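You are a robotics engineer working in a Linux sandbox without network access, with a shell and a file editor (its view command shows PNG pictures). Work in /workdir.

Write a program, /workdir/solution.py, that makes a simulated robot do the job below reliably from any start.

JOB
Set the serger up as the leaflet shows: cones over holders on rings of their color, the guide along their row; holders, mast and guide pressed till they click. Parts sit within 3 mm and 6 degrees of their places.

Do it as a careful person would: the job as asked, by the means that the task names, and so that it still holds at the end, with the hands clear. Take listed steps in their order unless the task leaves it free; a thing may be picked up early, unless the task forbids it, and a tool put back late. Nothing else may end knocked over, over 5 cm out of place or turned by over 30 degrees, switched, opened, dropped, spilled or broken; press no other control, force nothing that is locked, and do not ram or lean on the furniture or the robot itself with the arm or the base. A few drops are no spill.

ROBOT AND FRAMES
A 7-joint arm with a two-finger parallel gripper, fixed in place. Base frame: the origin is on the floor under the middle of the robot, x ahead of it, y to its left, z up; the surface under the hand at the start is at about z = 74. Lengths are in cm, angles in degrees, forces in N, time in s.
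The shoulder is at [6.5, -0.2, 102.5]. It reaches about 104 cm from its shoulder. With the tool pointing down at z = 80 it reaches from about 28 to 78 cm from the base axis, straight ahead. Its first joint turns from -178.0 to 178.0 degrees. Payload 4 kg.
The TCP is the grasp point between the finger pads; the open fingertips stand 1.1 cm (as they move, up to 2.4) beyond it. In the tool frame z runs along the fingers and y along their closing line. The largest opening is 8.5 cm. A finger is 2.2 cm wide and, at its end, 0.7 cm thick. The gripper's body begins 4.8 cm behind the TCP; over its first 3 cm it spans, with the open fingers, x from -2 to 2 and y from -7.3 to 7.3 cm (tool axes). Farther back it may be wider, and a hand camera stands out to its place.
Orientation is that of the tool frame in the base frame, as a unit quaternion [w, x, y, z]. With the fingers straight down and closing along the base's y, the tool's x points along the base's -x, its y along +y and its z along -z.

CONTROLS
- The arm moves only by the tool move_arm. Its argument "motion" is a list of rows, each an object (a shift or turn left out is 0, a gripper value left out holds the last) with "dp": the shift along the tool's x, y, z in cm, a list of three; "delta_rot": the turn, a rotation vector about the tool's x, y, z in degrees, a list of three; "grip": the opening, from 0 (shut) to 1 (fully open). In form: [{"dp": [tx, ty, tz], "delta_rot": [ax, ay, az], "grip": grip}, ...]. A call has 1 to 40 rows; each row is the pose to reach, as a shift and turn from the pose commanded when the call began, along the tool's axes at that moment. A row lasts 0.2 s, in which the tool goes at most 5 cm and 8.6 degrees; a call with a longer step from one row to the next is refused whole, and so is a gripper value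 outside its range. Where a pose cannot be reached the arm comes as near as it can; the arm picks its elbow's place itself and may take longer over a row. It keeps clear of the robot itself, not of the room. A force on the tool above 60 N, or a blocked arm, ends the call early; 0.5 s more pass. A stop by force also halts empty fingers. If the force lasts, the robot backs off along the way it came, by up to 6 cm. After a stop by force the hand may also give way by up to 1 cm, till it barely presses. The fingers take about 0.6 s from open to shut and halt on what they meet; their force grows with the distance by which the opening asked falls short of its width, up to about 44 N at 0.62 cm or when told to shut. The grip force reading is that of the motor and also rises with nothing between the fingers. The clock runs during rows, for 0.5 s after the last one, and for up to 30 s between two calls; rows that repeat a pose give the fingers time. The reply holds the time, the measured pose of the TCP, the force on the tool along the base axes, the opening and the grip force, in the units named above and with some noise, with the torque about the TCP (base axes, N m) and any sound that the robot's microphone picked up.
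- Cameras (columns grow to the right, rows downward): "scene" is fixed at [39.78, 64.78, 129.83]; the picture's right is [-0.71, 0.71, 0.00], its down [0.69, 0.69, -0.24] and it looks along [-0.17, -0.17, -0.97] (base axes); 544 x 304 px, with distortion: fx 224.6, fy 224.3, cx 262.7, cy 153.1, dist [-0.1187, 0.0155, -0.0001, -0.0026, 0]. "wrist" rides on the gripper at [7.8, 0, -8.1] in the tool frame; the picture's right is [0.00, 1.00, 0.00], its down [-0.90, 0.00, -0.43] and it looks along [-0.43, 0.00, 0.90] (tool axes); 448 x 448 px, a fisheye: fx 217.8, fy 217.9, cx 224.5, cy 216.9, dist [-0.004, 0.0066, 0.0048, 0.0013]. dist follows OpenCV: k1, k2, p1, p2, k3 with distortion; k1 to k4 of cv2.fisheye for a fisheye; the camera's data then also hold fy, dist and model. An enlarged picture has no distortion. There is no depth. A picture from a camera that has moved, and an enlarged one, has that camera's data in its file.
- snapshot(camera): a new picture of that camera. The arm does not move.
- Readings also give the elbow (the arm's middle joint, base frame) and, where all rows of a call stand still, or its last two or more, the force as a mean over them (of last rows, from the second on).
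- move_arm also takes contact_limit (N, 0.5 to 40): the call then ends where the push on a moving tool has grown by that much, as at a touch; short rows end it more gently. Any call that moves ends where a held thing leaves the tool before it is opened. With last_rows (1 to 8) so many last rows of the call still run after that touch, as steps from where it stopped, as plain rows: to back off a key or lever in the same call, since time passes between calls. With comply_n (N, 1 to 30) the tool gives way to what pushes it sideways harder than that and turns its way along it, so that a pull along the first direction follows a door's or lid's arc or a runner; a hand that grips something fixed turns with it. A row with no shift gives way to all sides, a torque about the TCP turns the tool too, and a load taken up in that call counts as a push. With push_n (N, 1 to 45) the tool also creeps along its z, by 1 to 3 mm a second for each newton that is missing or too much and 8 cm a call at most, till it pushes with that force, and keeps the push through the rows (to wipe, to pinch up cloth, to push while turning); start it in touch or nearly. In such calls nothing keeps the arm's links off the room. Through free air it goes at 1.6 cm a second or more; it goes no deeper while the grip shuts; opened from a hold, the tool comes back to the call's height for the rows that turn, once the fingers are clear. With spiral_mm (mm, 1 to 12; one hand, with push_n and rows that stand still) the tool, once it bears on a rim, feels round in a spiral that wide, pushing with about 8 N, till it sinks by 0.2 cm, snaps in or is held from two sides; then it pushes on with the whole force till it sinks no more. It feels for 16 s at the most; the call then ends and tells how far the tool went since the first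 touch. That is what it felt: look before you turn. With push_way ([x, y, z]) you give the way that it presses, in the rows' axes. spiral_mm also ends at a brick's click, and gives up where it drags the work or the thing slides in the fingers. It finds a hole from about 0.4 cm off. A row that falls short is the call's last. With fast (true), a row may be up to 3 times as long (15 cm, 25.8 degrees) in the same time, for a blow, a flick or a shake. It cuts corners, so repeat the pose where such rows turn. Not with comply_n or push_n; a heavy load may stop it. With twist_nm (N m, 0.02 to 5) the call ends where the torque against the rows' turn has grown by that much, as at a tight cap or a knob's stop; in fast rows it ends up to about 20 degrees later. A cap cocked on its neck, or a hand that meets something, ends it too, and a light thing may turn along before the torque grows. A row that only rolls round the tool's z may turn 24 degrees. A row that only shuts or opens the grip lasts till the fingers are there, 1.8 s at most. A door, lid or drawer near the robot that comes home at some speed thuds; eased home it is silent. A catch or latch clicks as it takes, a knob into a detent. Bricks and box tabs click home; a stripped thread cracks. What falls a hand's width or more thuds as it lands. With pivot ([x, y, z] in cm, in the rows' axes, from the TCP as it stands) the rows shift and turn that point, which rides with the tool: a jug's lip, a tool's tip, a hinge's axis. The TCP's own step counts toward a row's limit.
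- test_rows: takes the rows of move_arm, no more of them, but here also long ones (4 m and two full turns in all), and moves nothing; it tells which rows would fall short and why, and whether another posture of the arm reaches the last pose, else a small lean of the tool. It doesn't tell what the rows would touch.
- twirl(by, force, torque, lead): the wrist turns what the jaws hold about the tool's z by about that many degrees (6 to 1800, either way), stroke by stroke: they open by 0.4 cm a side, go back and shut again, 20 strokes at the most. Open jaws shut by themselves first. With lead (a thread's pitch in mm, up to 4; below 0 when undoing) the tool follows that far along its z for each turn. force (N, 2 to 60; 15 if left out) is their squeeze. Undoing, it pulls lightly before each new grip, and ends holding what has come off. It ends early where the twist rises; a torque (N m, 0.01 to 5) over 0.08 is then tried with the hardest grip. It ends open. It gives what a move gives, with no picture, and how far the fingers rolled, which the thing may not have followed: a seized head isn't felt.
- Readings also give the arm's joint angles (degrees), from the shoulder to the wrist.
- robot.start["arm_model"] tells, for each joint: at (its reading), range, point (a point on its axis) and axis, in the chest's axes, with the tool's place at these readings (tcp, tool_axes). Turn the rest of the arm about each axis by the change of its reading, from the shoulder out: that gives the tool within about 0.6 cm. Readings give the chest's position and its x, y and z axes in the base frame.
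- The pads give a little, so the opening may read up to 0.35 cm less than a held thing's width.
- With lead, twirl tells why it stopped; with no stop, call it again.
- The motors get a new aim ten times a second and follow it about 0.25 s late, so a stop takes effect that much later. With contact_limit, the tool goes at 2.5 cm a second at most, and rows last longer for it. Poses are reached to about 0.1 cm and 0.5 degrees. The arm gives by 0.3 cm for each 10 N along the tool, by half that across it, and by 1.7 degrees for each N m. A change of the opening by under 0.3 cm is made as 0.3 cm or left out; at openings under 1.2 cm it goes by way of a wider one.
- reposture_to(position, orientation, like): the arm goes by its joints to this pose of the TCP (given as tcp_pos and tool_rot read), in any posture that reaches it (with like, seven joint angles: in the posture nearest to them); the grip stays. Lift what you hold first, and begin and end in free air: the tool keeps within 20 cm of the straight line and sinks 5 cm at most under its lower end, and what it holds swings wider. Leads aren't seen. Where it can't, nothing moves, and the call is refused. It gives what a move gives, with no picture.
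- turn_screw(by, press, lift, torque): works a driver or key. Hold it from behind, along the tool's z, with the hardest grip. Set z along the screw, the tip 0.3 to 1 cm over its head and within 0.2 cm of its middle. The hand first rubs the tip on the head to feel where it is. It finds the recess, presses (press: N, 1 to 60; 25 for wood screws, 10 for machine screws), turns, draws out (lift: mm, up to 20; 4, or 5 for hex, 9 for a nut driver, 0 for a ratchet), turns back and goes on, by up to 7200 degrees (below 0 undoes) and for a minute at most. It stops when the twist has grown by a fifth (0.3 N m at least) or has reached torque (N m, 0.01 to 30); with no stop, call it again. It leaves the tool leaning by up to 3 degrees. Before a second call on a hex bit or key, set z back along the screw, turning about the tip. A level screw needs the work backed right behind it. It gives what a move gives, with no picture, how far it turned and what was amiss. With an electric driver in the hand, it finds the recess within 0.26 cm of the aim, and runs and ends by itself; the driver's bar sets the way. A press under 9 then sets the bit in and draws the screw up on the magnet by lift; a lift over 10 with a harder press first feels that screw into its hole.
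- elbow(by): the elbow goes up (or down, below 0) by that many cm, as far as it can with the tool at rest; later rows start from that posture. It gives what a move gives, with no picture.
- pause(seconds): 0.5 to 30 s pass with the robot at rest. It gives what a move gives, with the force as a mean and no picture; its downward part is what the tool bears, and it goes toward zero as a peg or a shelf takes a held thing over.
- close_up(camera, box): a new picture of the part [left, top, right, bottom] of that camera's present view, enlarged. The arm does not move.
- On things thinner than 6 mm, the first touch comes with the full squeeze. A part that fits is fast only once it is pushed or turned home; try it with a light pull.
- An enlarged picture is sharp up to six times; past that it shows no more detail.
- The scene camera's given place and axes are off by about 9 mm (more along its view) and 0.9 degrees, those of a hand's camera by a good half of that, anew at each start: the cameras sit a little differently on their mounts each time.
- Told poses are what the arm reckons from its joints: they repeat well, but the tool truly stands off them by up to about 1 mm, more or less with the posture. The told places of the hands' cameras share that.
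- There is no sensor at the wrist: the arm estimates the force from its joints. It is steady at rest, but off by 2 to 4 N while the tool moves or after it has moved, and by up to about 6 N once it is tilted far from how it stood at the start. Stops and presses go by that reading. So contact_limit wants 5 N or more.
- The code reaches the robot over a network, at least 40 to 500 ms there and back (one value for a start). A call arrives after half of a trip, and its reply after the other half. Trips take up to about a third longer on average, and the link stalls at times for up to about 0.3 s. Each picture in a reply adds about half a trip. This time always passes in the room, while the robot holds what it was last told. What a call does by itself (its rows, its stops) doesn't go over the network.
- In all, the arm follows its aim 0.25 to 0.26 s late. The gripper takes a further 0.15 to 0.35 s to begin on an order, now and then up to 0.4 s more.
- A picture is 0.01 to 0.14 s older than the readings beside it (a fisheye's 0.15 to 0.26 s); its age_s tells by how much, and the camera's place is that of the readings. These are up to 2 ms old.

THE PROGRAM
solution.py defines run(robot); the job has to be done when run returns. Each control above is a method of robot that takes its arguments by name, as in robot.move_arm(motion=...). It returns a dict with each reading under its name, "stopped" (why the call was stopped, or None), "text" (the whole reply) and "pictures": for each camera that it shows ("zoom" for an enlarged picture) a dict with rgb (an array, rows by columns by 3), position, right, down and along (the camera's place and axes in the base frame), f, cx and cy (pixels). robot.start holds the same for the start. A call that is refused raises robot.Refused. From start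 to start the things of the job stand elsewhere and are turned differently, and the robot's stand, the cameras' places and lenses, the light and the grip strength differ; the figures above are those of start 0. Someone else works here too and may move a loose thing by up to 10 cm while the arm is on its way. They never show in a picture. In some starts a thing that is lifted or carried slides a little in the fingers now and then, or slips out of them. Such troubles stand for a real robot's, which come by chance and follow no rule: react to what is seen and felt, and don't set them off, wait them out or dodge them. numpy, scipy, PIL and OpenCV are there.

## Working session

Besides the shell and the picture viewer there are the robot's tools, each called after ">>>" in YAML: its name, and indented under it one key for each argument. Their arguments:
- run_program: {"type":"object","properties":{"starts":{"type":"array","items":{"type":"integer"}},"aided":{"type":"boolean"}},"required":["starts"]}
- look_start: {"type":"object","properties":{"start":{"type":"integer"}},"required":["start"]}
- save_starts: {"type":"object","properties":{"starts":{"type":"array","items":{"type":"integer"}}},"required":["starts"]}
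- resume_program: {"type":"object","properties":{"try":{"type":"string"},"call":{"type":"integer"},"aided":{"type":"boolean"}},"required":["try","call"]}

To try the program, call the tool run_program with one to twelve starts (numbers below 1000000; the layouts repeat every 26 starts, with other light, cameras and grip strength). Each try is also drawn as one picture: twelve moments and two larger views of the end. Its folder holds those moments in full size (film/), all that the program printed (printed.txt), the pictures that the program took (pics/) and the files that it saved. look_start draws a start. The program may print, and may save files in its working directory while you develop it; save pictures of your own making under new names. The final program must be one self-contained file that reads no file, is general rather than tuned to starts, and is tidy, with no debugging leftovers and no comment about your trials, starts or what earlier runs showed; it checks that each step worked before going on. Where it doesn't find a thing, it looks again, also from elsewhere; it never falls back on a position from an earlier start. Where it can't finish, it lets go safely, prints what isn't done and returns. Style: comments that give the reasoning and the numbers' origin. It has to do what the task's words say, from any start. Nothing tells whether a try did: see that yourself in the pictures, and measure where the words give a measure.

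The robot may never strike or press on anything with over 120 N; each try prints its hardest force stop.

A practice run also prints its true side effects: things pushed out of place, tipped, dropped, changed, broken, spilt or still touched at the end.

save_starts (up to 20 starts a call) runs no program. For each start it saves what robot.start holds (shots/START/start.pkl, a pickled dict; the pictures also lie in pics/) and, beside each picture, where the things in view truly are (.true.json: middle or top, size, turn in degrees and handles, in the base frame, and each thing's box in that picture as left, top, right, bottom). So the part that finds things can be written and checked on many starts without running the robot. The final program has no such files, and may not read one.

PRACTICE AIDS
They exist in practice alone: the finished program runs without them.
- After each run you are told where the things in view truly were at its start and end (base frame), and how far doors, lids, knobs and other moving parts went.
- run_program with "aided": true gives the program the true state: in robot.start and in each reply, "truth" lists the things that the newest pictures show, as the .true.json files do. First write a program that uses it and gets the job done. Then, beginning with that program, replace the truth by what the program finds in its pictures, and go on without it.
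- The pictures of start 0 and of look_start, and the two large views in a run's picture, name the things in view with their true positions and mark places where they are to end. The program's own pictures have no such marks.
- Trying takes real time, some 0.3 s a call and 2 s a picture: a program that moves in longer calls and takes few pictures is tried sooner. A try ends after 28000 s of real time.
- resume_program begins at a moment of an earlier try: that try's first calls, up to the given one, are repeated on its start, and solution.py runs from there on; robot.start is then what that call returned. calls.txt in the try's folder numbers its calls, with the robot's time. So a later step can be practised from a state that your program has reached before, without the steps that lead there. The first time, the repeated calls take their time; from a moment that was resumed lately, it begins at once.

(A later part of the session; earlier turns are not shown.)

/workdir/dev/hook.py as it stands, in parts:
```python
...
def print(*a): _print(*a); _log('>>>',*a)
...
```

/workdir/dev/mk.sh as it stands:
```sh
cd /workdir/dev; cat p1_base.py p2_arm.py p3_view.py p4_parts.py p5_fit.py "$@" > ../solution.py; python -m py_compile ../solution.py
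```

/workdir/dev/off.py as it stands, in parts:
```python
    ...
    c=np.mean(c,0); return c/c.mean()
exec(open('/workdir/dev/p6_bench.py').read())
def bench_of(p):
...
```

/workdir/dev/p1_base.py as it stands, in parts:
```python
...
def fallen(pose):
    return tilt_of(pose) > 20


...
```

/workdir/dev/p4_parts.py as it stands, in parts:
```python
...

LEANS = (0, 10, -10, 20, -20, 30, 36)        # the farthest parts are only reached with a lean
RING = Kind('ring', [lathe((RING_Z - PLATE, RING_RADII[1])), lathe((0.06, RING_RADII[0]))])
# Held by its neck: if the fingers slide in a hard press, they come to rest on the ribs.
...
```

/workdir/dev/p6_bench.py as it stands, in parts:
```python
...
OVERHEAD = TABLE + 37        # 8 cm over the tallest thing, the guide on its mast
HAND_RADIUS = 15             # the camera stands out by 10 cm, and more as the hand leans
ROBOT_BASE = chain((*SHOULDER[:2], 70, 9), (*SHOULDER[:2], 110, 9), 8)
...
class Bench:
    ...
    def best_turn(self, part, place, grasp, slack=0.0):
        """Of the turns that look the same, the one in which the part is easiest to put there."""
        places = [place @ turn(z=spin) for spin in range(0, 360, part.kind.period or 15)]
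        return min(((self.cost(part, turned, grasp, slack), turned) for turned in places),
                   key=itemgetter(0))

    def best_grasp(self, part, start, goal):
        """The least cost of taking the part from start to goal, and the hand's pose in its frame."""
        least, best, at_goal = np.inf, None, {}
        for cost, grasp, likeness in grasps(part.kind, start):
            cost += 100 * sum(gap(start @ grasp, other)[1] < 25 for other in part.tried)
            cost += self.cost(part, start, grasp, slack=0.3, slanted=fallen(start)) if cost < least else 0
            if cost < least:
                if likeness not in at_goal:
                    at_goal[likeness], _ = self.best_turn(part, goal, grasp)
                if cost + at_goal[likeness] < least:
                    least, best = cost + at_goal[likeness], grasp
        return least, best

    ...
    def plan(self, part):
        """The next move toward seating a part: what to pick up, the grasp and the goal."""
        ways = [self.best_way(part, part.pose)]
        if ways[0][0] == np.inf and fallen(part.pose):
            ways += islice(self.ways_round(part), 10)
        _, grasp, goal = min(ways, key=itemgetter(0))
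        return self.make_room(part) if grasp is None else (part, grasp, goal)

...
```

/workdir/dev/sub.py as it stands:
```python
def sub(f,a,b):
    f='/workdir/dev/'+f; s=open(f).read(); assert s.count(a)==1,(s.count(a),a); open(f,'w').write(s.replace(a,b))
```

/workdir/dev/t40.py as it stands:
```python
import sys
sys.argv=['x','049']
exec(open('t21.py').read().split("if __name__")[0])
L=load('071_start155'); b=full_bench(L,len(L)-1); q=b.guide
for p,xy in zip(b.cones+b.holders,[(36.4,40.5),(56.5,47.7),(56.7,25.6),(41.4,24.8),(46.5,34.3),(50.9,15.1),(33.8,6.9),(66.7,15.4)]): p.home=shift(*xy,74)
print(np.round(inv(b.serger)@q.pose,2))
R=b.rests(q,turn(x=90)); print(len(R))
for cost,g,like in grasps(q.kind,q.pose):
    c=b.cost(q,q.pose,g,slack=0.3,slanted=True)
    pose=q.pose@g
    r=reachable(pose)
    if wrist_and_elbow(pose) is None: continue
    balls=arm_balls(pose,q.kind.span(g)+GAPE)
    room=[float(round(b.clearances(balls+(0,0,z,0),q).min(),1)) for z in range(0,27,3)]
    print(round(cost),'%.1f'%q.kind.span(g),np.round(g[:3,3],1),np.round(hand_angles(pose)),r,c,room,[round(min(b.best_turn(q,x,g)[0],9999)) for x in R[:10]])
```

```bash
cd /workdir/dev; cat p1_base.py p2_arm.py; python t40.py
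```

```text
"""Sets a serger up in the order of its leaflet: holders, cones, mast, guide, trim catcher.

Everything is found with the wrist camera. The four coloured rings give the serger's pose
and also calibrate the camera's mount. Each part is found by fitting its outline, measured
again in the fingers, put in its place, and checked there.

Units are cm, degrees and N; poses are 4 x 4 matrices. Sizes of the serger, its parts and
the hand were measured by triangulation, unless a comment names another source.
"""
from contextlib import suppress
from dataclasses import dataclass, field
from itertools import combinations, islice, product
from operator import itemgetter

import cv2
import numpy as np
from scipy.ndimage import maximum_filter1d, minimum_filter1d
from scipy.optimize import least_squares
from scipy.spatial.distance import cdist
from scipy.spatial.transform import Rotation


class Setback(Exception):
    """A step did not work out; it may be tried again."""


class Lost(Exception):
    """There is no point in trying again."""


# ---------------------------------------------------------------- poses

def shift(x=0.0, y=0.0, z=0.0):
    pose = np.eye(4)
    pose[:3, 3] = x, y, z
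    return pose


def turn(x=0.0, y=0.0, z=0.0):
    """The pose of a rotation vector."""
    pose = np.eye(4)
    pose[:3, :3] = cv2.Rodrigues(np.radians([x, y, z]))[0]
    return pose


inv = np.linalg.inv
norm = np.linalg.norm


def carry(pose, points):
    """Points of a pose's own frame, as seen from outside it."""
    return np.asarray(points, float) @ pose[:3, :3].T + pose[:3, 3]


def wrap(angle, period=360.0):
    return (angle + period / 2) % period - period / 2


def bearing(vector):
    return np.degrees(np.arctan2(vector[1], vector[0]))


def tilt_of(pose):
    return np.degrees(np.arccos(np.clip(pose[2, 2], -1, 1)))


def tilted(pose):
    """More than the error of a fit."""
    return tilt_of(pose) > 7


def fallen(pose):
    return tilt_of(pose) > 20


def on_its_head(pose):
    return tilt_of(pose) > 150


def gap(a, b):
    """Distance and angle between two poses."""
    cosine = (np.trace(a[:3, :3].T @ b[:3, :3]) - 1) / 2
    return norm(a[:3, 3] - b[:3, 3]), np.degrees(np.arccos(np.clip(cosine, -1, 1)))


FINGERS_DOWN = turn(x=180)


def hand_pose(point, heading, lean=0.0, roll=0.0):
    """The camera's side of the hand faces `heading`; the fingertips swing that way by `lean`."""
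    return shift(*point) @ turn(z=heading) @ turn(y=-lean) @ turn(x=roll) @ FINGERS_DOWN


def hand_angles(pose):
    rotation = Rotation.from_matrix((pose @ FINGERS_DOWN)[:3, :3])
    heading, pitch, roll = rotation.as_euler('ZYX', degrees=True)
    return heading, -pitch, roll


# ---------------------------------------------------------------- shapes

def lathe(*profile):
    """Corner points of a round piece, from (height, radius) pairs."""
    angles = np.radians(np.arange(0, 360, 10))
    return np.vstack([np.c_[r * np.cos(angles), r * np.sin(angles), np.full(36, z)]
                      for z, r in profile])


def slab(length, width, low, high, rounding=0.0):
    """Corner points of a box with rounded upright edges."""
    disc = lathe((low, rounding), (high, rounding))[::3]
    return np.unique(np.vstack([disc + [x * (length / 2 - rounding), y * (width / 2 - rounding), 0]
                                for x, y in product((-1, 1), repeat=2)]), axis=0)


def box_corners(box):
    return list(product(*box.reshape(3, 2)))


def chain(start, end, count):
    """A row of balls (x, y, z, radius); the planner sees all that moves as such balls."""
    return np.linspace(start, end, count)


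def carry_balls(pose, balls):
    return np.c_[carry(pose, balls[:, :3]), balls[:, 3]]


def distances(balls, others):
    """From each ball to the nearest of the others."""
    return (cdist(balls[:, :3], others[:, :3]) - others[:, 3]).min(axis=1) - balls[:, 3]


TABLE = 74.0                 # from the task's description

# The serger's frame: origin on the table under the middle of the ring row, x from the yellow
# ring to the blue one, y away from the machine's body.
COLOURS = ('yellow', 'red', 'green', 'blue')
RING_X = (-11.4, -3.8, 3.8, 11.4)
RING_RADII = (2.59, 3.63)
PLATE = 3.2
PLATE_GREY = (0.93, 0.98, 1.09)      # its slightly blue colour under white light
RING_Z = 3.25
PIN_TOP = 8.2
SOCKET = (0.0, -4.7, 6.2)    # its mouth
TRAY = (-8.0, -26.7, 1.0)    # the middle of its floor
MAST_FOOT = 2.6              # the rod under the collar, which goes into the socket or the block
MAST_SHOULDER = 22.5         # top of the sleeve, on which the guide comes to rest
MAST_LENGTH = 24.4
BLOCK_HEIGHT = 3.4

# Boxes (x, x, y, y, z, z) in the serger's frame.
SERGER_BOXES = np.array([
    (-12.5, 12.5, -20.5, -9.0, 14.0, 24.6),      # head
    (0.0, 12.7, -21.7, -7.8, 9.0, 24.6),         # column
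    (-10.2, 11.2, -22.7, -20.0, 18.3, 21.9),     # tension dials
    (12.5, 15.2, -19.5, -10.5, 8.0, 20.0),       # hand wheel
    (-4.7, 13.2, -23.6, -5.9, 0.0, 9.6),         # bed
    (-13.2, -4.5, -21.0, -8.3, 0.0, 9.4),        # free arm
    (-13.9, 13.9, -23.6, -5.9, 0.0, 3.2),        # foot
    (-15.2, 15.2, -6.0, 4.1, 0.0, PLATE),        # ring plate
    (-13.3, -2.5, -29.8, -23.6, 0.0, 2.2),       # tray
])


# ---------------------------------------------------------------- the arm

STEP, SWING = 4.0, 7.0       # a row may go 5 cm and turn by 8.6 degrees (task)
FULL_OPENING = 8.5
GAPE = 1.6                   # how much wider than a part the fingers are when they come for it
WRIST_TO_TCP = 30.95         # this and the links' lengths: from robot.start['arm_model']
UPPER_ARM, FOREARM = 42.1, 31.4
SHOULDER = np.array([6.0, 0.0, 102.5])
# The wrist camera on the tool, as the task describes it (columns: right, down, along, place).
CAMERA = np.array([[0, -0.903, -0.43, 7.7], [1, 0, 0, 0], [0, -0.43, 0.903, -8.1], [0, 0, 0, 1]])


def fingertip(opening):
    """How far the tips stand beyond the TCP: they swing on links of 5.7 cm, from 1.1 to 2.4."""
    return np.sqrt(5.715 ** 2 - (opening / 2 - 0.49) ** 2) - 3.27


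def finger_balls(opening):
    """The fingers with their linkage."""
    y, tip = opening / 2, fingertip(opening)
    quarter = np.vstack([
        chain((0.6, y + 0.5, tip - 0.5, 0.6), (0.6, y + 0.7, tip - 3.6, 0.8), 5),
        chain((0.7, y + 1.0, tip - 4.6, 1.1), (0.9, 1.4, -8.0, 1.2), 4),
        chain((0.5, y + 2.4, tip - 5.0, 1.0), (0.5, 5.4 + opening / 9, -6.5 - opening / 4, 1.1), 4),
    ])
    return np.vstack([quarter * (a, b, 1, 1) for a, b in product((-1, 1), repeat=2)])


HAND_BALLS = np.vstack([
    chain((0, -1.5, -7.2, 2.5), (0, 1.5, -7.2, 2.5), 2),             # palm
    chain((0, 0, -11.5, 4.1), (0, 0, -WRIST_TO_TCP, 4.9), 8),        # wrist
    chain((4.5, 0, -12.0, 1.2), (8.3, 0, -9.7, 2.3), 3),             # camera on its bracket
    chain((6.5, -3.6, -15.0, 2.4), (6.5, 3.6, -15.0, 2.4), 4),       # sensor bar above it
    chain((-4.2, -1.3, -9.2, 1.8), (-4.2, 1.3, -9.2, 1.8), 2),       # box on the hand's back
    chain((-4.2, -1.3, -11.2, 1.8), (-4.2, 1.3, -11.2, 1.8), 2),
])


def wrist_and_elbow(pose):
    """Where these joints are with the elbow up; None if the arm is too short or too folded."""
    wrist = carry(pose, (0, 0, -WRIST_TO_TCP))
    line = wrist - SHOULDER
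    span, level = norm(line), norm(line[:2])
    if not 30 < span < UPPER_ARM + FOREARM - 1.0 or level < 20:
        return None
    slope = np.arctan2(line[2], level) + np.arccos(
        (span ** 2 + UPPER_ARM ** 2 - FOREARM ** 2) / (2 * span * UPPER_ARM))
    return wrist, SHOULDER + UPPER_ARM * np.r_[line[:2] / level * np.cos(slope), np.sin(slope)]


def reachable(pose):
    """Joints 6 and 7 end at 117 and 175 degrees; the margins leave room for the elbow's drift."""
    joints = wrist_and_elbow(pose)
    if joints is None:
        return False
    forearm = (joints[0] - joints[1]) / FOREARM
    hinge = np.cross(forearm, pose[:3, 2])
    bend = np.degrees(np.arctan2(norm(hinge), forearm @ pose[:3, 2]))
    return 15 < bend < 108 and -pose[:3, 1] @ hinge > np.cos(np.radians(150)) * norm(hinge)


def azimuth(pose):
    return bearing(pose[:3, 3] - SHOULDER)


def between(start, end, step=STEP, swing=SWING):
    """Poses from start (left out) to end. They circle the shoulder, and the heading is counted
    from straight outward, so the last joint never has to pass its end."""
    def polar(pose):
        heading, lean, roll = hand_angles(pose)
        return np.array([norm(pose[:2, 3] - SHOULDER[:2]), azimuth(pose), pose[2, 3],
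                         wrap(heading - azimuth(pose)), lean, roll])

    a, b = polar(start), polar(end)
    d = b - a
    length = norm([d[0], np.radians(d[1]) * max(a[0], b[0]), d[2]])
    angle = norm([d[1] + d[3], d[4]]) + abs(d[5])
    count = max(1, int(np.ceil(max(length / step, angle / swing))))
    poses = []
    for radius, around, z, heading, lean, roll in np.linspace(a, b, count + 1)[1:]:
        x, y = SHOULDER[:2] + radius * turn(z=around)[:2, 0]
        poses.append(hand_pose((x, y, z), around + heading, lean, roll))
    return poses


class Arm:
    """Moves by absolute poses and keeps the latest readings."""

    def __init__(self, robot):
        self.robot = robot
        self.clicked = False
        self.held_width = None       # the opening at which a part was gripped
        self.read(robot.start)

    def read(self, reply):
        self.reply = reply
        self.pose = shift(*reply['tcp_pos'])
        self.pose[:3, :3] = Rotation.from_quat(np.roll(reply['tool_rot'], -1)).as_matrix()
        self.opening = reply['grip_width']
        self.force = np.array(reply.get('mean force', reply['ft_force']))
        self.clicked |= any(word in str(reply.get('heard')) for word in ('snap', 'click'))

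    def send(self, poses, grip=None, **options):
        rows = []
        for pose in poses:
            step = inv(self.pose) @ pose
            rotation = Rotation.from_matrix(step[:3, :3]).as_rotvec(degrees=True)
            rows.append({'dp': step[:3, 3].tolist(), 'delta_rot': rotation.tolist()})
        if grip is not None:
            rows[0]['grip'] = float(np.clip(grip / FULL_OPENING, 0, 1))
        self.read(self.robot.move_arm(motion=rows, **options))

    def check_hold(self):
        if self.held_width is None:
            return
        if 'left the tool' in (self.reply['stopped'] or '') or self.opening < 0.4 * self.held_width:
            self.held_width = None
            raise Setback('it slipped out of the fingers')

    def follow(self, poses):
        """Through free air. 20 rows a call keep each call's turn well under half a circle."""
        poses = poses + poses[-1:]           # the arm lags: one more row lets it settle
        for first in range(0, len(poses), 20):
            part = poses[first:first + 20]
            self.send(part)
            self.check_hold()
            distance, angle = gap(self.pose, part[-1])
            if distance > 1.0 or angle > 3.0:
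                raise Setback(f"the arm stopped short ({self.reply['stopped'] or 'out of reach'})")

    def go(self, pose, step=STEP):
        self.follow(between(self.pose, pose, step))

    def settle(self, pose, point=(0, 0, 0)):
        """Trims the sideways error that a move has left at a point of the tool. The joints stick
        and then overshoot, so each trim is a part of the error only."""
        for _ in range(4):
            error = (carry(pose, point) - carry(self.pose, point))[:2]
            if norm(error) < 0.04:
                break
            self.follow([shift(*0.6 * error) @ self.pose])

    def feel(self, pose, limit=7.0, step=0.5):
        """Goes toward the pose until it touches something; returns the way that is left."""
        poses = between(self.pose, pose, step, swing=3.0)
        for first in range(0, len(poses), 40):
            self.send(poses[first:first + 40], contact_limit=limit)
            self.check_hold()
            if self.reply['stopped']:
                break
        return gap(self.pose, pose)[0]

    def grip(self, opening):
        self.held_width = None
        self.send([self.pose] * 2, grip=opening)

    def unwind(self, pose):
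        """Goes by the joints into the posture that the planner assumes: elbow up, links in a plane."""
        x, y, z, w = Rotation.from_matrix(pose[:3, :3]).as_quat().tolist()
        like = [azimuth(pose), 10, 0, 80, 0, 70, wrap(hand_angles(pose)[0] - azimuth(pose))]
        with suppress(self.robot.Refused):   # then nothing has moved, and the old posture has to do
            self.read(self.robot.reposture_to(position=pose[:3, 3].tolist(), orientation=[w, x, y, z],
                                              like=[float(angle) for angle in like]))
[[ -0.99   0.05   0.16  -2.67]
 [  0.16  -0.02   0.99 -35.39]
 [  0.05   1.     0.01   1.35]
 [  0.     0.     0.     1.  ]]
55
202 2.1 [0.2 1.  4. ] [ 67. -59. -16.] True inf [-5.7, -5.5, -5.3, -5.4, -4.4, -4.2, -2.4, -2.3, -2.3] [9999, 9999, 9999, 9999, 9999, 9999, 9999, 9999, 9999, 9999]
284 2.1 [-0.2  1.2  4. ] [104. -57.  27.] True inf [-4.8, -4.8, -4.8, -4.7, -4.4, -4.2, -2.5, -2.4, -2.3] [9999, 9999, 9999, 9999, 9999, 9999, 9999, 9999, 9999, 9999]
216 2.1 [0.2 1.1 4. ] [ 70. -53. -14.] True inf [-4.7, -4.7, -4.7, -4.4, -4.3, -2.9, -2.4, -2.3, -1.3] [9999, 9999, 9999, 9999, 9999, 9999, 9999, 9999, 9999, 9999]
298 2.1 [-0.2  1.3  4. ] [ 99. -51.  23.] True inf [-4.8, -4.8, -4.7, -4.5, -4.3, -3.2, -2.4, -2.3, -1.1] [9999, 9999, 9999, 9999, 9999, 9999, 9999, 9999, 9999, 9999]
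234 2.1 [0.2 1.3 3.8] [ 73. -44. -11.] True inf [-5.0, -4.7, -4.5, -4.3, -3.3, -2.4, -2.3, -2.1, 0.9] [9999, 9999, 9999, 9999, 9999, 9999, 9999, 9999, 9999, 9999]
316 2.1 [-0.2  1.5  3.8] [ 95. -43.  20.] True inf [-5.0, -4.7, -4.6, -4.3, -3.8, -2.4, -2.3, -2.0, 1.0] [9999, 9999, 9999, 9999, 9999, 9999, 9999, 9999, 9999, 9999]
234 2.1 [0.2 1.3 3.8] [-107.   44.   11.] False inf [-5.0, -4.7, -4.5, -4.3, -3.3, -1.8, -1.1, 1.1, 3.9] [9999, 9999, 9999, 9999, 9999, 9999, 9999, 9999, 9999, 9999]
316 2.1 [-0.2  1.5  3.8] [-85.  43. -20.] True inf [-5.0, -4.7, -4.6, -4.3, -3.8, -1.8, -1.0, 0.8, 3.7] [9999, 9999, 9999, 9999, 9999, 9999, 9999, 9999, 9999, 9999]
263 2.1 [0.3 1.5 3.5] [ 76. -29.  -9.] True inf [-4.6, -3.8, -2.6, -2.4, -2.4, -2.3, -1.7, 1.3, 4.3] [9999, 9999, 9999, 9999, 9999, 9999, 9999, 9999, 9999, 9999]
342 2.1 [-0.3  1.6  3.5] [ 89. -29.  16.] True inf [-4.7, -4.1, -2.8, -2.4, -2.4, -2.3, -1.7, 1.3, 4.3] [9999, 9999, 9999, 9999, 9999, 9999, 9999, 9999, 9999, 9999]
263 2.1 [0.3 1.5 3.5] [-104.   29.    9.] True inf [-4.6, -3.8, -2.6, -1.8, -1.4, -0.1, 1.4, 4.0, 6.7] [9999, 9999, 9999, 9999, 9999, 9999, 9999, 9999, 9999, 9999]
342 2.1 [-0.3  1.6  3.5] [-91.  29. -16.] True inf [-4.7, -4.1, -2.8, -1.5, -1.1, -0.1, 1.4, 3.7, 6.4] [9999, 9999, 9999, 9999, 9999, 9999, 9999, 9999, 9999, 9999]
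338 2.1 [0.3 1.7 2.7] [80. -5. -8.] True inf [-0.3, -0.8, -1.4, -1.4, -0.0, 1.6, 3.9, 6.6, 9.2] [9999, 9999, 9999, 9999, 9999, 9999, 9999, 9999, 9999, 9999]
390 2.1 [-0.3  1.7  2.7] [82. -4. 14.] True inf [-0.0, 0.2, -0.7, -0.8, 0.1, 1.1, 3.5, 6.3, 9.2] [9999, 9999, 9999, 9999, 9999, 9999, 9999, 9999, 9999, 9999]
338 2.1 [0.3 1.7 2.7] [-100.    5.    8.] True 16.90219411721828 [1.3, 2.2, 2.8, 2.8, 3.3, 4.9, 6.6, 8.5, 9.2] [9999, 9999, 9999, 9999, 9999, 9999, 9999, 9999, 9999, 9999]
390 2.1 [-0.3  1.7  2.7] [-98.   4. -14.] True 12.116003954348994 [1.5, 2.9, 3.5, 3.6, 4.0, 5.0, 6.5, 8.5, 9.5] [9999, 9999, 9999, 9999, 9999, 9999, 9999, 9999, 9999, 9999]
```

```bash
cd /workdir/dev; python - <<'E'
from sub import sub
sub('p6_bench.py',"""                    at_goal[likeness], _ = self.best_turn(part, goal, grasp)
""","""                    at_goal[likeness], _ = self.best_turn(part, goal, grasp, slack=0.3 * fallen(goal))
""")
sub('p4_parts.py',"""LEANS = (0, 10, -10, 20, -20, 30, 36)        # the farthest parts are only reached with a lean
""","")
sub('p6_bench.py',"""HAND_RADIUS = 15 ""","""LEANS = (0, 10, -10, 20, -20, 30, 36)        # the farthest parts are only reached with a lean
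HAND_RADIUS = 15 """)
E
sh mk.sh p6_bench.py p7_job.py hook.py gd.py cal.py; python t40.py | tail -3; cat hook.py gd.py cal.py; sed -n 1,14p p6_bench.py
```

```text
390 2.1 [-0.3  1.7  2.7] [82. -4. 14.] True inf [-0.0, 0.2, -0.7, -0.8, 0.1, 1.1, 3.5, 6.3, 9.2] [9999, 9999, 9999, 9999, 9999, 9999, 9999, 9999, 9999, 9999]
338 2.1 [0.3 1.7 2.7] [-100.    5.    8.] True 16.90219411721828 [1.3, 2.2, 2.8, 2.8, 3.3, 4.9, 6.6, 8.5, 9.2] [9999, 9999, 9999, 9999, 9999, 9999, 9999, 9999, 9999, 9999]
390 2.1 [-0.3  1.7  2.7] [-98.   4. -14.] True 12.116003954348994 [1.5, 2.9, 3.5, 3.6, 4.0, 5.0, 6.5, 8.5, 9.5] [9999, 9999, 9999, 9999, 9999, 9999, 9999, 9999, 9999, 9999]


# ================= development hooks
import pickle as _pk, time as _tm
_LOG=[]
_OUT=open('log.txt','w',buffering=1)
_print=print
def _log(*a): _print(*a,file=_OUT)
def print(*a): _print(*a); _log('>>>',*a)
class _Spy:
    def __init__(s,r): s._r=r; s.start=r.start; s.Refused=r.Refused; s.n=0; s.last=r.start; s.truth=r.start.get('truth'); s.seen={}
    def __getattr__(s,name):
        f=getattr(s._r,name)
        def call(**k):
            import sys
            r=f(**k); s.n+=1
            st=[]; fr=sys._getframe(1)
            while fr and fr.f_code.co_name not in('run','_run'): st.append(fr.f_code.co_name); fr=fr.f_back
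            st='>'.join([x for x in st[::-1] if x not in('send','follow','<lambda>','<genexpr>','work','attempt')])
            if r.get('truth') is not None: s.truth=r['truth']
            if any(a.startswith('out of') for a in r): _log('     joints',r['joint angles'],r['elbow'])
            if 'tcp_pos' in r:
                s.last=r
                ex={a:b for a,b in r.items() if a not in('time_s','tcp_pos','tool_rot','ft_force','ft_torque','grip_width','finger_force','joint angles','elbow','chest position','chest axes','text','pictures','truth','mean force') and not a.startswith(('joints allow','stopped in')) and b is not None}
                if 'stopped' in ex: ex['stopped']=ex['stopped'].replace('the force on the tool changed by as much as was asked','TOUCH').split('; the commanded')[0]
                T=shift(); T[:3,:3]=Rotation.from_quat(np.roll(r['tool_rot'],-1)).as_matrix()
                _log(f"  #{s.n} {r['time_s']:.0f}s {st} p{r['tcp_pos']} a{np.round(hand_angles(T),1).tolist()} F{r['ft_force']} w{r['grip_width']} f{r['finger_force']:.0f} j3={r['joint angles'][2]:.0f}",{a:b for a,b in k.items() if a not in('motion','position','orientation','like','push_way')} or '',ex or '')
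            for c,p in (r.get('pictures') or {}).items():
                p=dict(p); p['rgb']=cv2.imencode('.jpg',np.asarray(p['rgb'])[...,::-1],[1,97,cv2.IMWRITE_JPEG_SAMPLING_FACTOR,cv2.IMWRITE_JPEG_SAMPLING_FACTOR_444])[1]
                J=_JOB[0] if _JOB else None
                p.update(n=s.n,tag=st,truth=r.get('truth'),tcp=s.last['tcp_pos'],rot=s.last['tool_rot'],w=s.last['grip_width'],mount=J.eyes.mount,serger=J.bench.serger,white=J.eyes.cast,parts=[(q.kind.name,q.paint,q.pose,q.seated) for q in J.bench.parts],fits=[])
                _LOG.append(p); _log(f"  #{s.n} pic {len(_LOG)-1} {st}")
            return r
        return call
_JOB=[]
_fo=fit_outline
_NM={'holder':'cone holder','cone':'serger cone','mast':'thread mast','guide':'thread guide'}
def fit_outline(views,kind,pose,play,frame=None):
    F,sh=_fo(views,kind,pose,play,frame); J=_JOB[0]
    for v,p in zip(views,_LOG[-len(views):]):
        P,_=outline(v,kind,F); p['fits'].append((v.project(carry(F,P)),np.full(len(P),sh>FOUND))); p.setdefault('args',[]).append((kind.name,pose,play,frame,F,sh,len(views)))
    ts=[t for t in (J.robot.truth or []) if t['name']==_NM.get(kind.name,kind.name)]; c=np.vstack(kind.pieces); c=carry(F,(c.min(0)+c.max(0))/2); tr=''
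    if ts: t=min(ts,key=lambda t:norm(c-t['centre'])); tr=f"truth off {c-t['centre']} tilt {t['tilt']}"
    B=inv(J.arm.pose) if frame is not None else np.eye(4)
    _log(f"     fit {kind.name} {sh:.2f} at {(inv(J.bench.serger)@F)[:3,3]} tilt {tilt_of(F):.1f} moved {(B@F-B@pose)[:3,3]} {Rotation.from_matrix((B@F@inv(B@pose))[:3,:3]).as_rotvec(degrees=True).round(1)} {tr}")
    return F,sh
_init=Job.__init__
def _i(s,*a): _JOB.append(s); _init(s,*a)
Job.__init__=_i
_run=run
def run(robot):
    np.set_printoptions(precision=2,suppress=True,linewidth=200)
    try: _run(_Spy(robot))
    finally: _pk.dump(_LOG,open('log.pkl','wb')); _log('cpu %.0f'%_tm.process_time())
_chk=Job.check
def _c(s,part,seat):
    import sys
    def tr(fr,ev,arg):
        if fr.f_code is not _chk.__code__: return None
        if ev in('return','exception') and 'miss' in fr.f_locals: _log('     miss',part.kind.name,fr.f_locals['miss'][:3,3],'%.1f'%fr.f_locals.get('angle',-1))
        return tr
    sys.settrace(tr)
    try: _chk(s,part,seat)
    finally: sys.settrace(None)
Job.check=_c
def _work(s):
    b=s.bench; s.arm.grip(8.5); s.eyes.find_serger()
    for p in b.holders+b.cones+[b.mast]:
        p.update(p.seat); p.seated=True; p.home=None
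    for p,xy in zip(b.cones+b.holders,[(36.4,40.5),(56.5,47.7),(56.7,25.6),(41.4,24.8),(46.5,34.3),(50.9,15.1),(33.8,6.9),(66.7,15.4)]): p.home=shift(*xy,74)
    b.guide.update(shift(48.7,-27.6,74)@turn(z=14)); b.guide.tried.append(np.eye(4)); b.guide.seated=True
    s.eyes.search()
    b.guide.seated=False; b.guide.update(None)
    s.install([b.guide]); s.install([b.catcher])
Job.work=_work
_run2=run
def run(robot):
    robot.start=dict(robot.pause(seconds=0.5)); robot.start['pictures']=robot.snapshot(camera='wrist')['pictures']; _run2(robot)

def _fs(s):
    s.bench.set_serger(np.array([[0.9999960577307608, 0.002807939268685127, 0.0, 51.20424150266662], [-0.002807939268685127, 0.999996057730761, 0.0, 6.027720582114197], [0.0, 0.0, 1.0, 74.0], [0.0, 0.0, 0.0, 1.0]])); s.mount=np.array([[0.99999512501338, -0.00041396737466278105, 0.0030949281877318863, -0.13587103698110067], [0.0003959099232780012, 0.9999829103084473, 0.00583286776641528, 0.3833051844973615], [-0.0030972899133197523, -0.005831614018481607, 0.9999781992989308, 0.6298719728489166], [0.0, 0.0, 0.0, 1.0]]); s.lens.remount(s.mount); s.cast=np.array([1.0784534997837518, 1.008890234694189, 0.9250696645964176])
Eyes.find_serger=_fs


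# ---------------------------------------------------------------- planning

OVERHEAD = TABLE + 37        # 8 cm over the tallest thing, the guide on its mast
LEANS = (0, 10, -10, 20, -20, 30, 36)        # the farthest parts are only reached with a lean
HAND_RADIUS = 15             # the camera stands out by 10 cm, and more as the hand leans
ROBOT_BASE = chain((*SHOULDER[:2], 70, 9), (*SHOULDER[:2], 110, 9), 8)
MAST_IN_BLOCK = shift(z=BLOCK_HEIGHT - MAST_FOOT)
PINS = np.vstack([chain((x, 0, PLATE, 0.5), (x, 0, PIN_TOP - 0.4, 0.5), 5) for x in RING_X])


def arm_balls(pose, opening):
    wrist, elbow = wrist_and_elbow(pose)
```

```bash
cd /workdir/dev; sed -i 's/b.best_turn(q,x,g)\[0\]/b.best_turn(q,x,g,0.3)[0]/' t40.py; cat >> t40.py <<'E'
import time; t=time.time()
m,g,goal=b.plan(q); print(m,np.round(g,1),np.round(goal,1),time.time()-t)
E
python t40.py | tail -11
```

```text
338 2.1 [0.3 1.7 2.7] [80. -5. -8.] True inf [-0.3, -0.8, -1.4, -1.4, -0.0, 1.6, 3.9, 6.6, 9.2] [8, 9999, 9999, 9, 9999, 9999, 9, 9999, 9999, 8]
390 2.1 [-0.3  1.7  2.7] [82. -4. 14.] True inf [-0.0, 0.2, -0.7, -0.8, 0.1, 1.1, 3.5, 6.3, 9.2] [8, 9999, 9999, 9, 9999, 9999, 9, 9999, 9999, 8]
338 2.1 [0.3 1.7 2.7] [-100.    5.    8.] True 16.90219411721828 [1.3, 2.2, 2.8, 2.8, 3.3, 4.9, 6.6, 8.5, 9.2] [15, 56, 9999, 9999, 9999, 9999, 9999, 9999, 9999, 9999]
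390 2.1 [-0.3  1.7  2.7] [-98.   4. -14.] True 12.116003954348994 [1.5, 2.9, 3.5, 3.6, 4.0, 5.0, 6.5, 8.5, 9.5] [15, 29, 9999, 9999, 9999, 9999, 9999, 9999, 9999, 9999]
guide [[ 0.   1.  -0.2  0.3]
 [ 0.1 -0.2 -1.   1.7]
 [-1.  -0.  -0.1  2.7]
 [ 0.   0.   0.   1. ]] [[  1.    0.    0.   48.7]
 [  0.    0.   -1.  -26.4]
 [  0.    1.    0.   75.1]
 [  0.    0.    0.    1. ]] 7.020681142807007
```

>>> resume_program:
  try: "067_start155"
  call: 421
  aided: true

```text
start 155: the program ran to its end; ended at 1285 s after 181 calls; force stops 0; side effects: none; picture: runs/072_start155/film.png
truly, at the start (base frame, cm): serger cone middle [36.4, 40.5, 79.6], turned 64.0 degrees; serger cone middle [56.5, 47.7, 79.6], turned -56.0 degrees; serger cone middle [56.7, 25.6, 79.6], turned 177.0 degrees; serger cone middle [41.4, 24.8, 79.6], turned 68.0 degrees; trim catcher middle [57.9, -38.9, 76.5], turned -115.0 degrees; cone holder middle [46.5, 34.3, 76.0], turned -41.0 degrees; cone holder middle [50.9, 15.1, 76.0], turned -47.0 degrees; cone holder middle [33.8, 6.9, 76.0], turned 76.0 degrees; cone holder middle [66.7, 15.4, 76.0], turned -175.0 degrees; thread mast middle [68.1, 35.4, 87.0], turned -72.0 degrees; thread guide middle [48.7, -27.6, 75.2], turned 14.0 degrees
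truly, at the end (base frame, cm): serger cone middle [40.0, 6.0, 82.8], turned 19.0 degrees; serger cone middle [47.6, 6.0, 82.8], turned -73.0 degrees; serger cone middle [55.2, 6.0, 82.8], turned -169.0 degrees; serger cone middle [62.8, 6.0, 82.8], turned 82.0 degrees; trim catcher middle [43.4, -20.6, 77.5], turned 0.0 degrees; thread mast middle [51.3, 1.3, 89.8], turned 0.0 degrees; thread guide middle [51.3, 1.3, 101.5], turned 180.0 degrees
The serger is set up.
```

```bash
cd /workdir/dev; sh mk.sh p6_bench.py p7_job.py; cd ..; awk 'length>110' solution.py; grep -nE "truth|pickle|open\(|DROP|_log" solution.py; wc -l solution.py; python -m pyflakes solution.py 2>&1 | head; cp solution.py dev/final_v6.py; diff dev/final_v5.py dev/final_v6.py
```

```text
1531 solution.py
python3.13: No module named pyflakes
75a76,79
> def on_its_head(pose):
>     return tilt_of(pose) > 150
> 
> 
481c485
<     clasps: list = field(default_factory=list)       # fingertips' poses that take it whole, to move it
---
>     clasps: list = field(default_factory=list)       # fingertips' poses that only serve to move it
556c560
<     [slab(25, 1.38, 0.1, 1.0), lathe((0, 1.09), (2.1, 1.09)), lathe((2.4, 0.99))],
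---
>     [slab(25, 1.38, 0.1, 1.0), lathe((0, 1.09), (2.1, 1.09)), lathe((2.4, 0.99)), lathe((-0.01, 0.44))],
559c563,565
<     falls=(turn(x=90),), steep=(45, 60, 85),
---
>     falls=(turn(x=90), turn(x=180)), steep=(45, 60, 85),
>     clasps=[hand_pose((x, 0, 0.9), heading, 180 + lean)
>             for x, heading, lean in product((0, 4, -4, 9, -9), (0, 180), (0, 10, -10))],
611c617,618
<     """The corners of each piece's outline in the part's frame, the farthest piece first."""
---
>     """The corners of each piece's outline in the part's frame, the farthest piece first. Flat
>     pieces show from above only, and those under the foot from below."""
613c620,621
<     pieces = [piece for piece in kind.pieces if np.ptp(piece[:, 2]) or piece[0, 2] < eye[2]]
---
>     pieces = [piece for piece in kind.pieces
>               if np.ptp(piece[:, 2]) or 0 < piece[0, 2] < eye[2] or eye[2] < piece[0, 2] < 0]
912c920
<                     at_goal[likeness], _ = self.best_turn(part, goal, grasp)
---
>                     at_goal[likeness], _ = self.best_turn(part, goal, grasp, slack=0.3 * fallen(goal))
949c957,960
<         for rest in self.rests(part, part.kind.falls[0]):
---
>         fall = part.kind.falls[0]
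>         if part is self.guide and on_its_head(part.pose):
>             fall = turn(x=140)               # a finger would get under it; past 30 degrees it topples
>         for rest in self.rests(part, fall):
1186c1197,1198
<             return pose, share - 0.15 * (tilt_of(pose) > 150) - 0.1 * (kind is CATCHER and fallen(pose))
---
>             handicaps = {HOLDER: 0.15 * on_its_head(pose), CATCHER: 0.1 * fallen(pose)}
>             return pose, share - handicaps.get(kind, 0)
1381a1394,1395
>         if abs(self.arm.pose[2, 1]) > 0.5:   # the lower finger would lift the part again
>             self.arm.go(self.arm.pose @ shift(z=-3), step=1.0)
```

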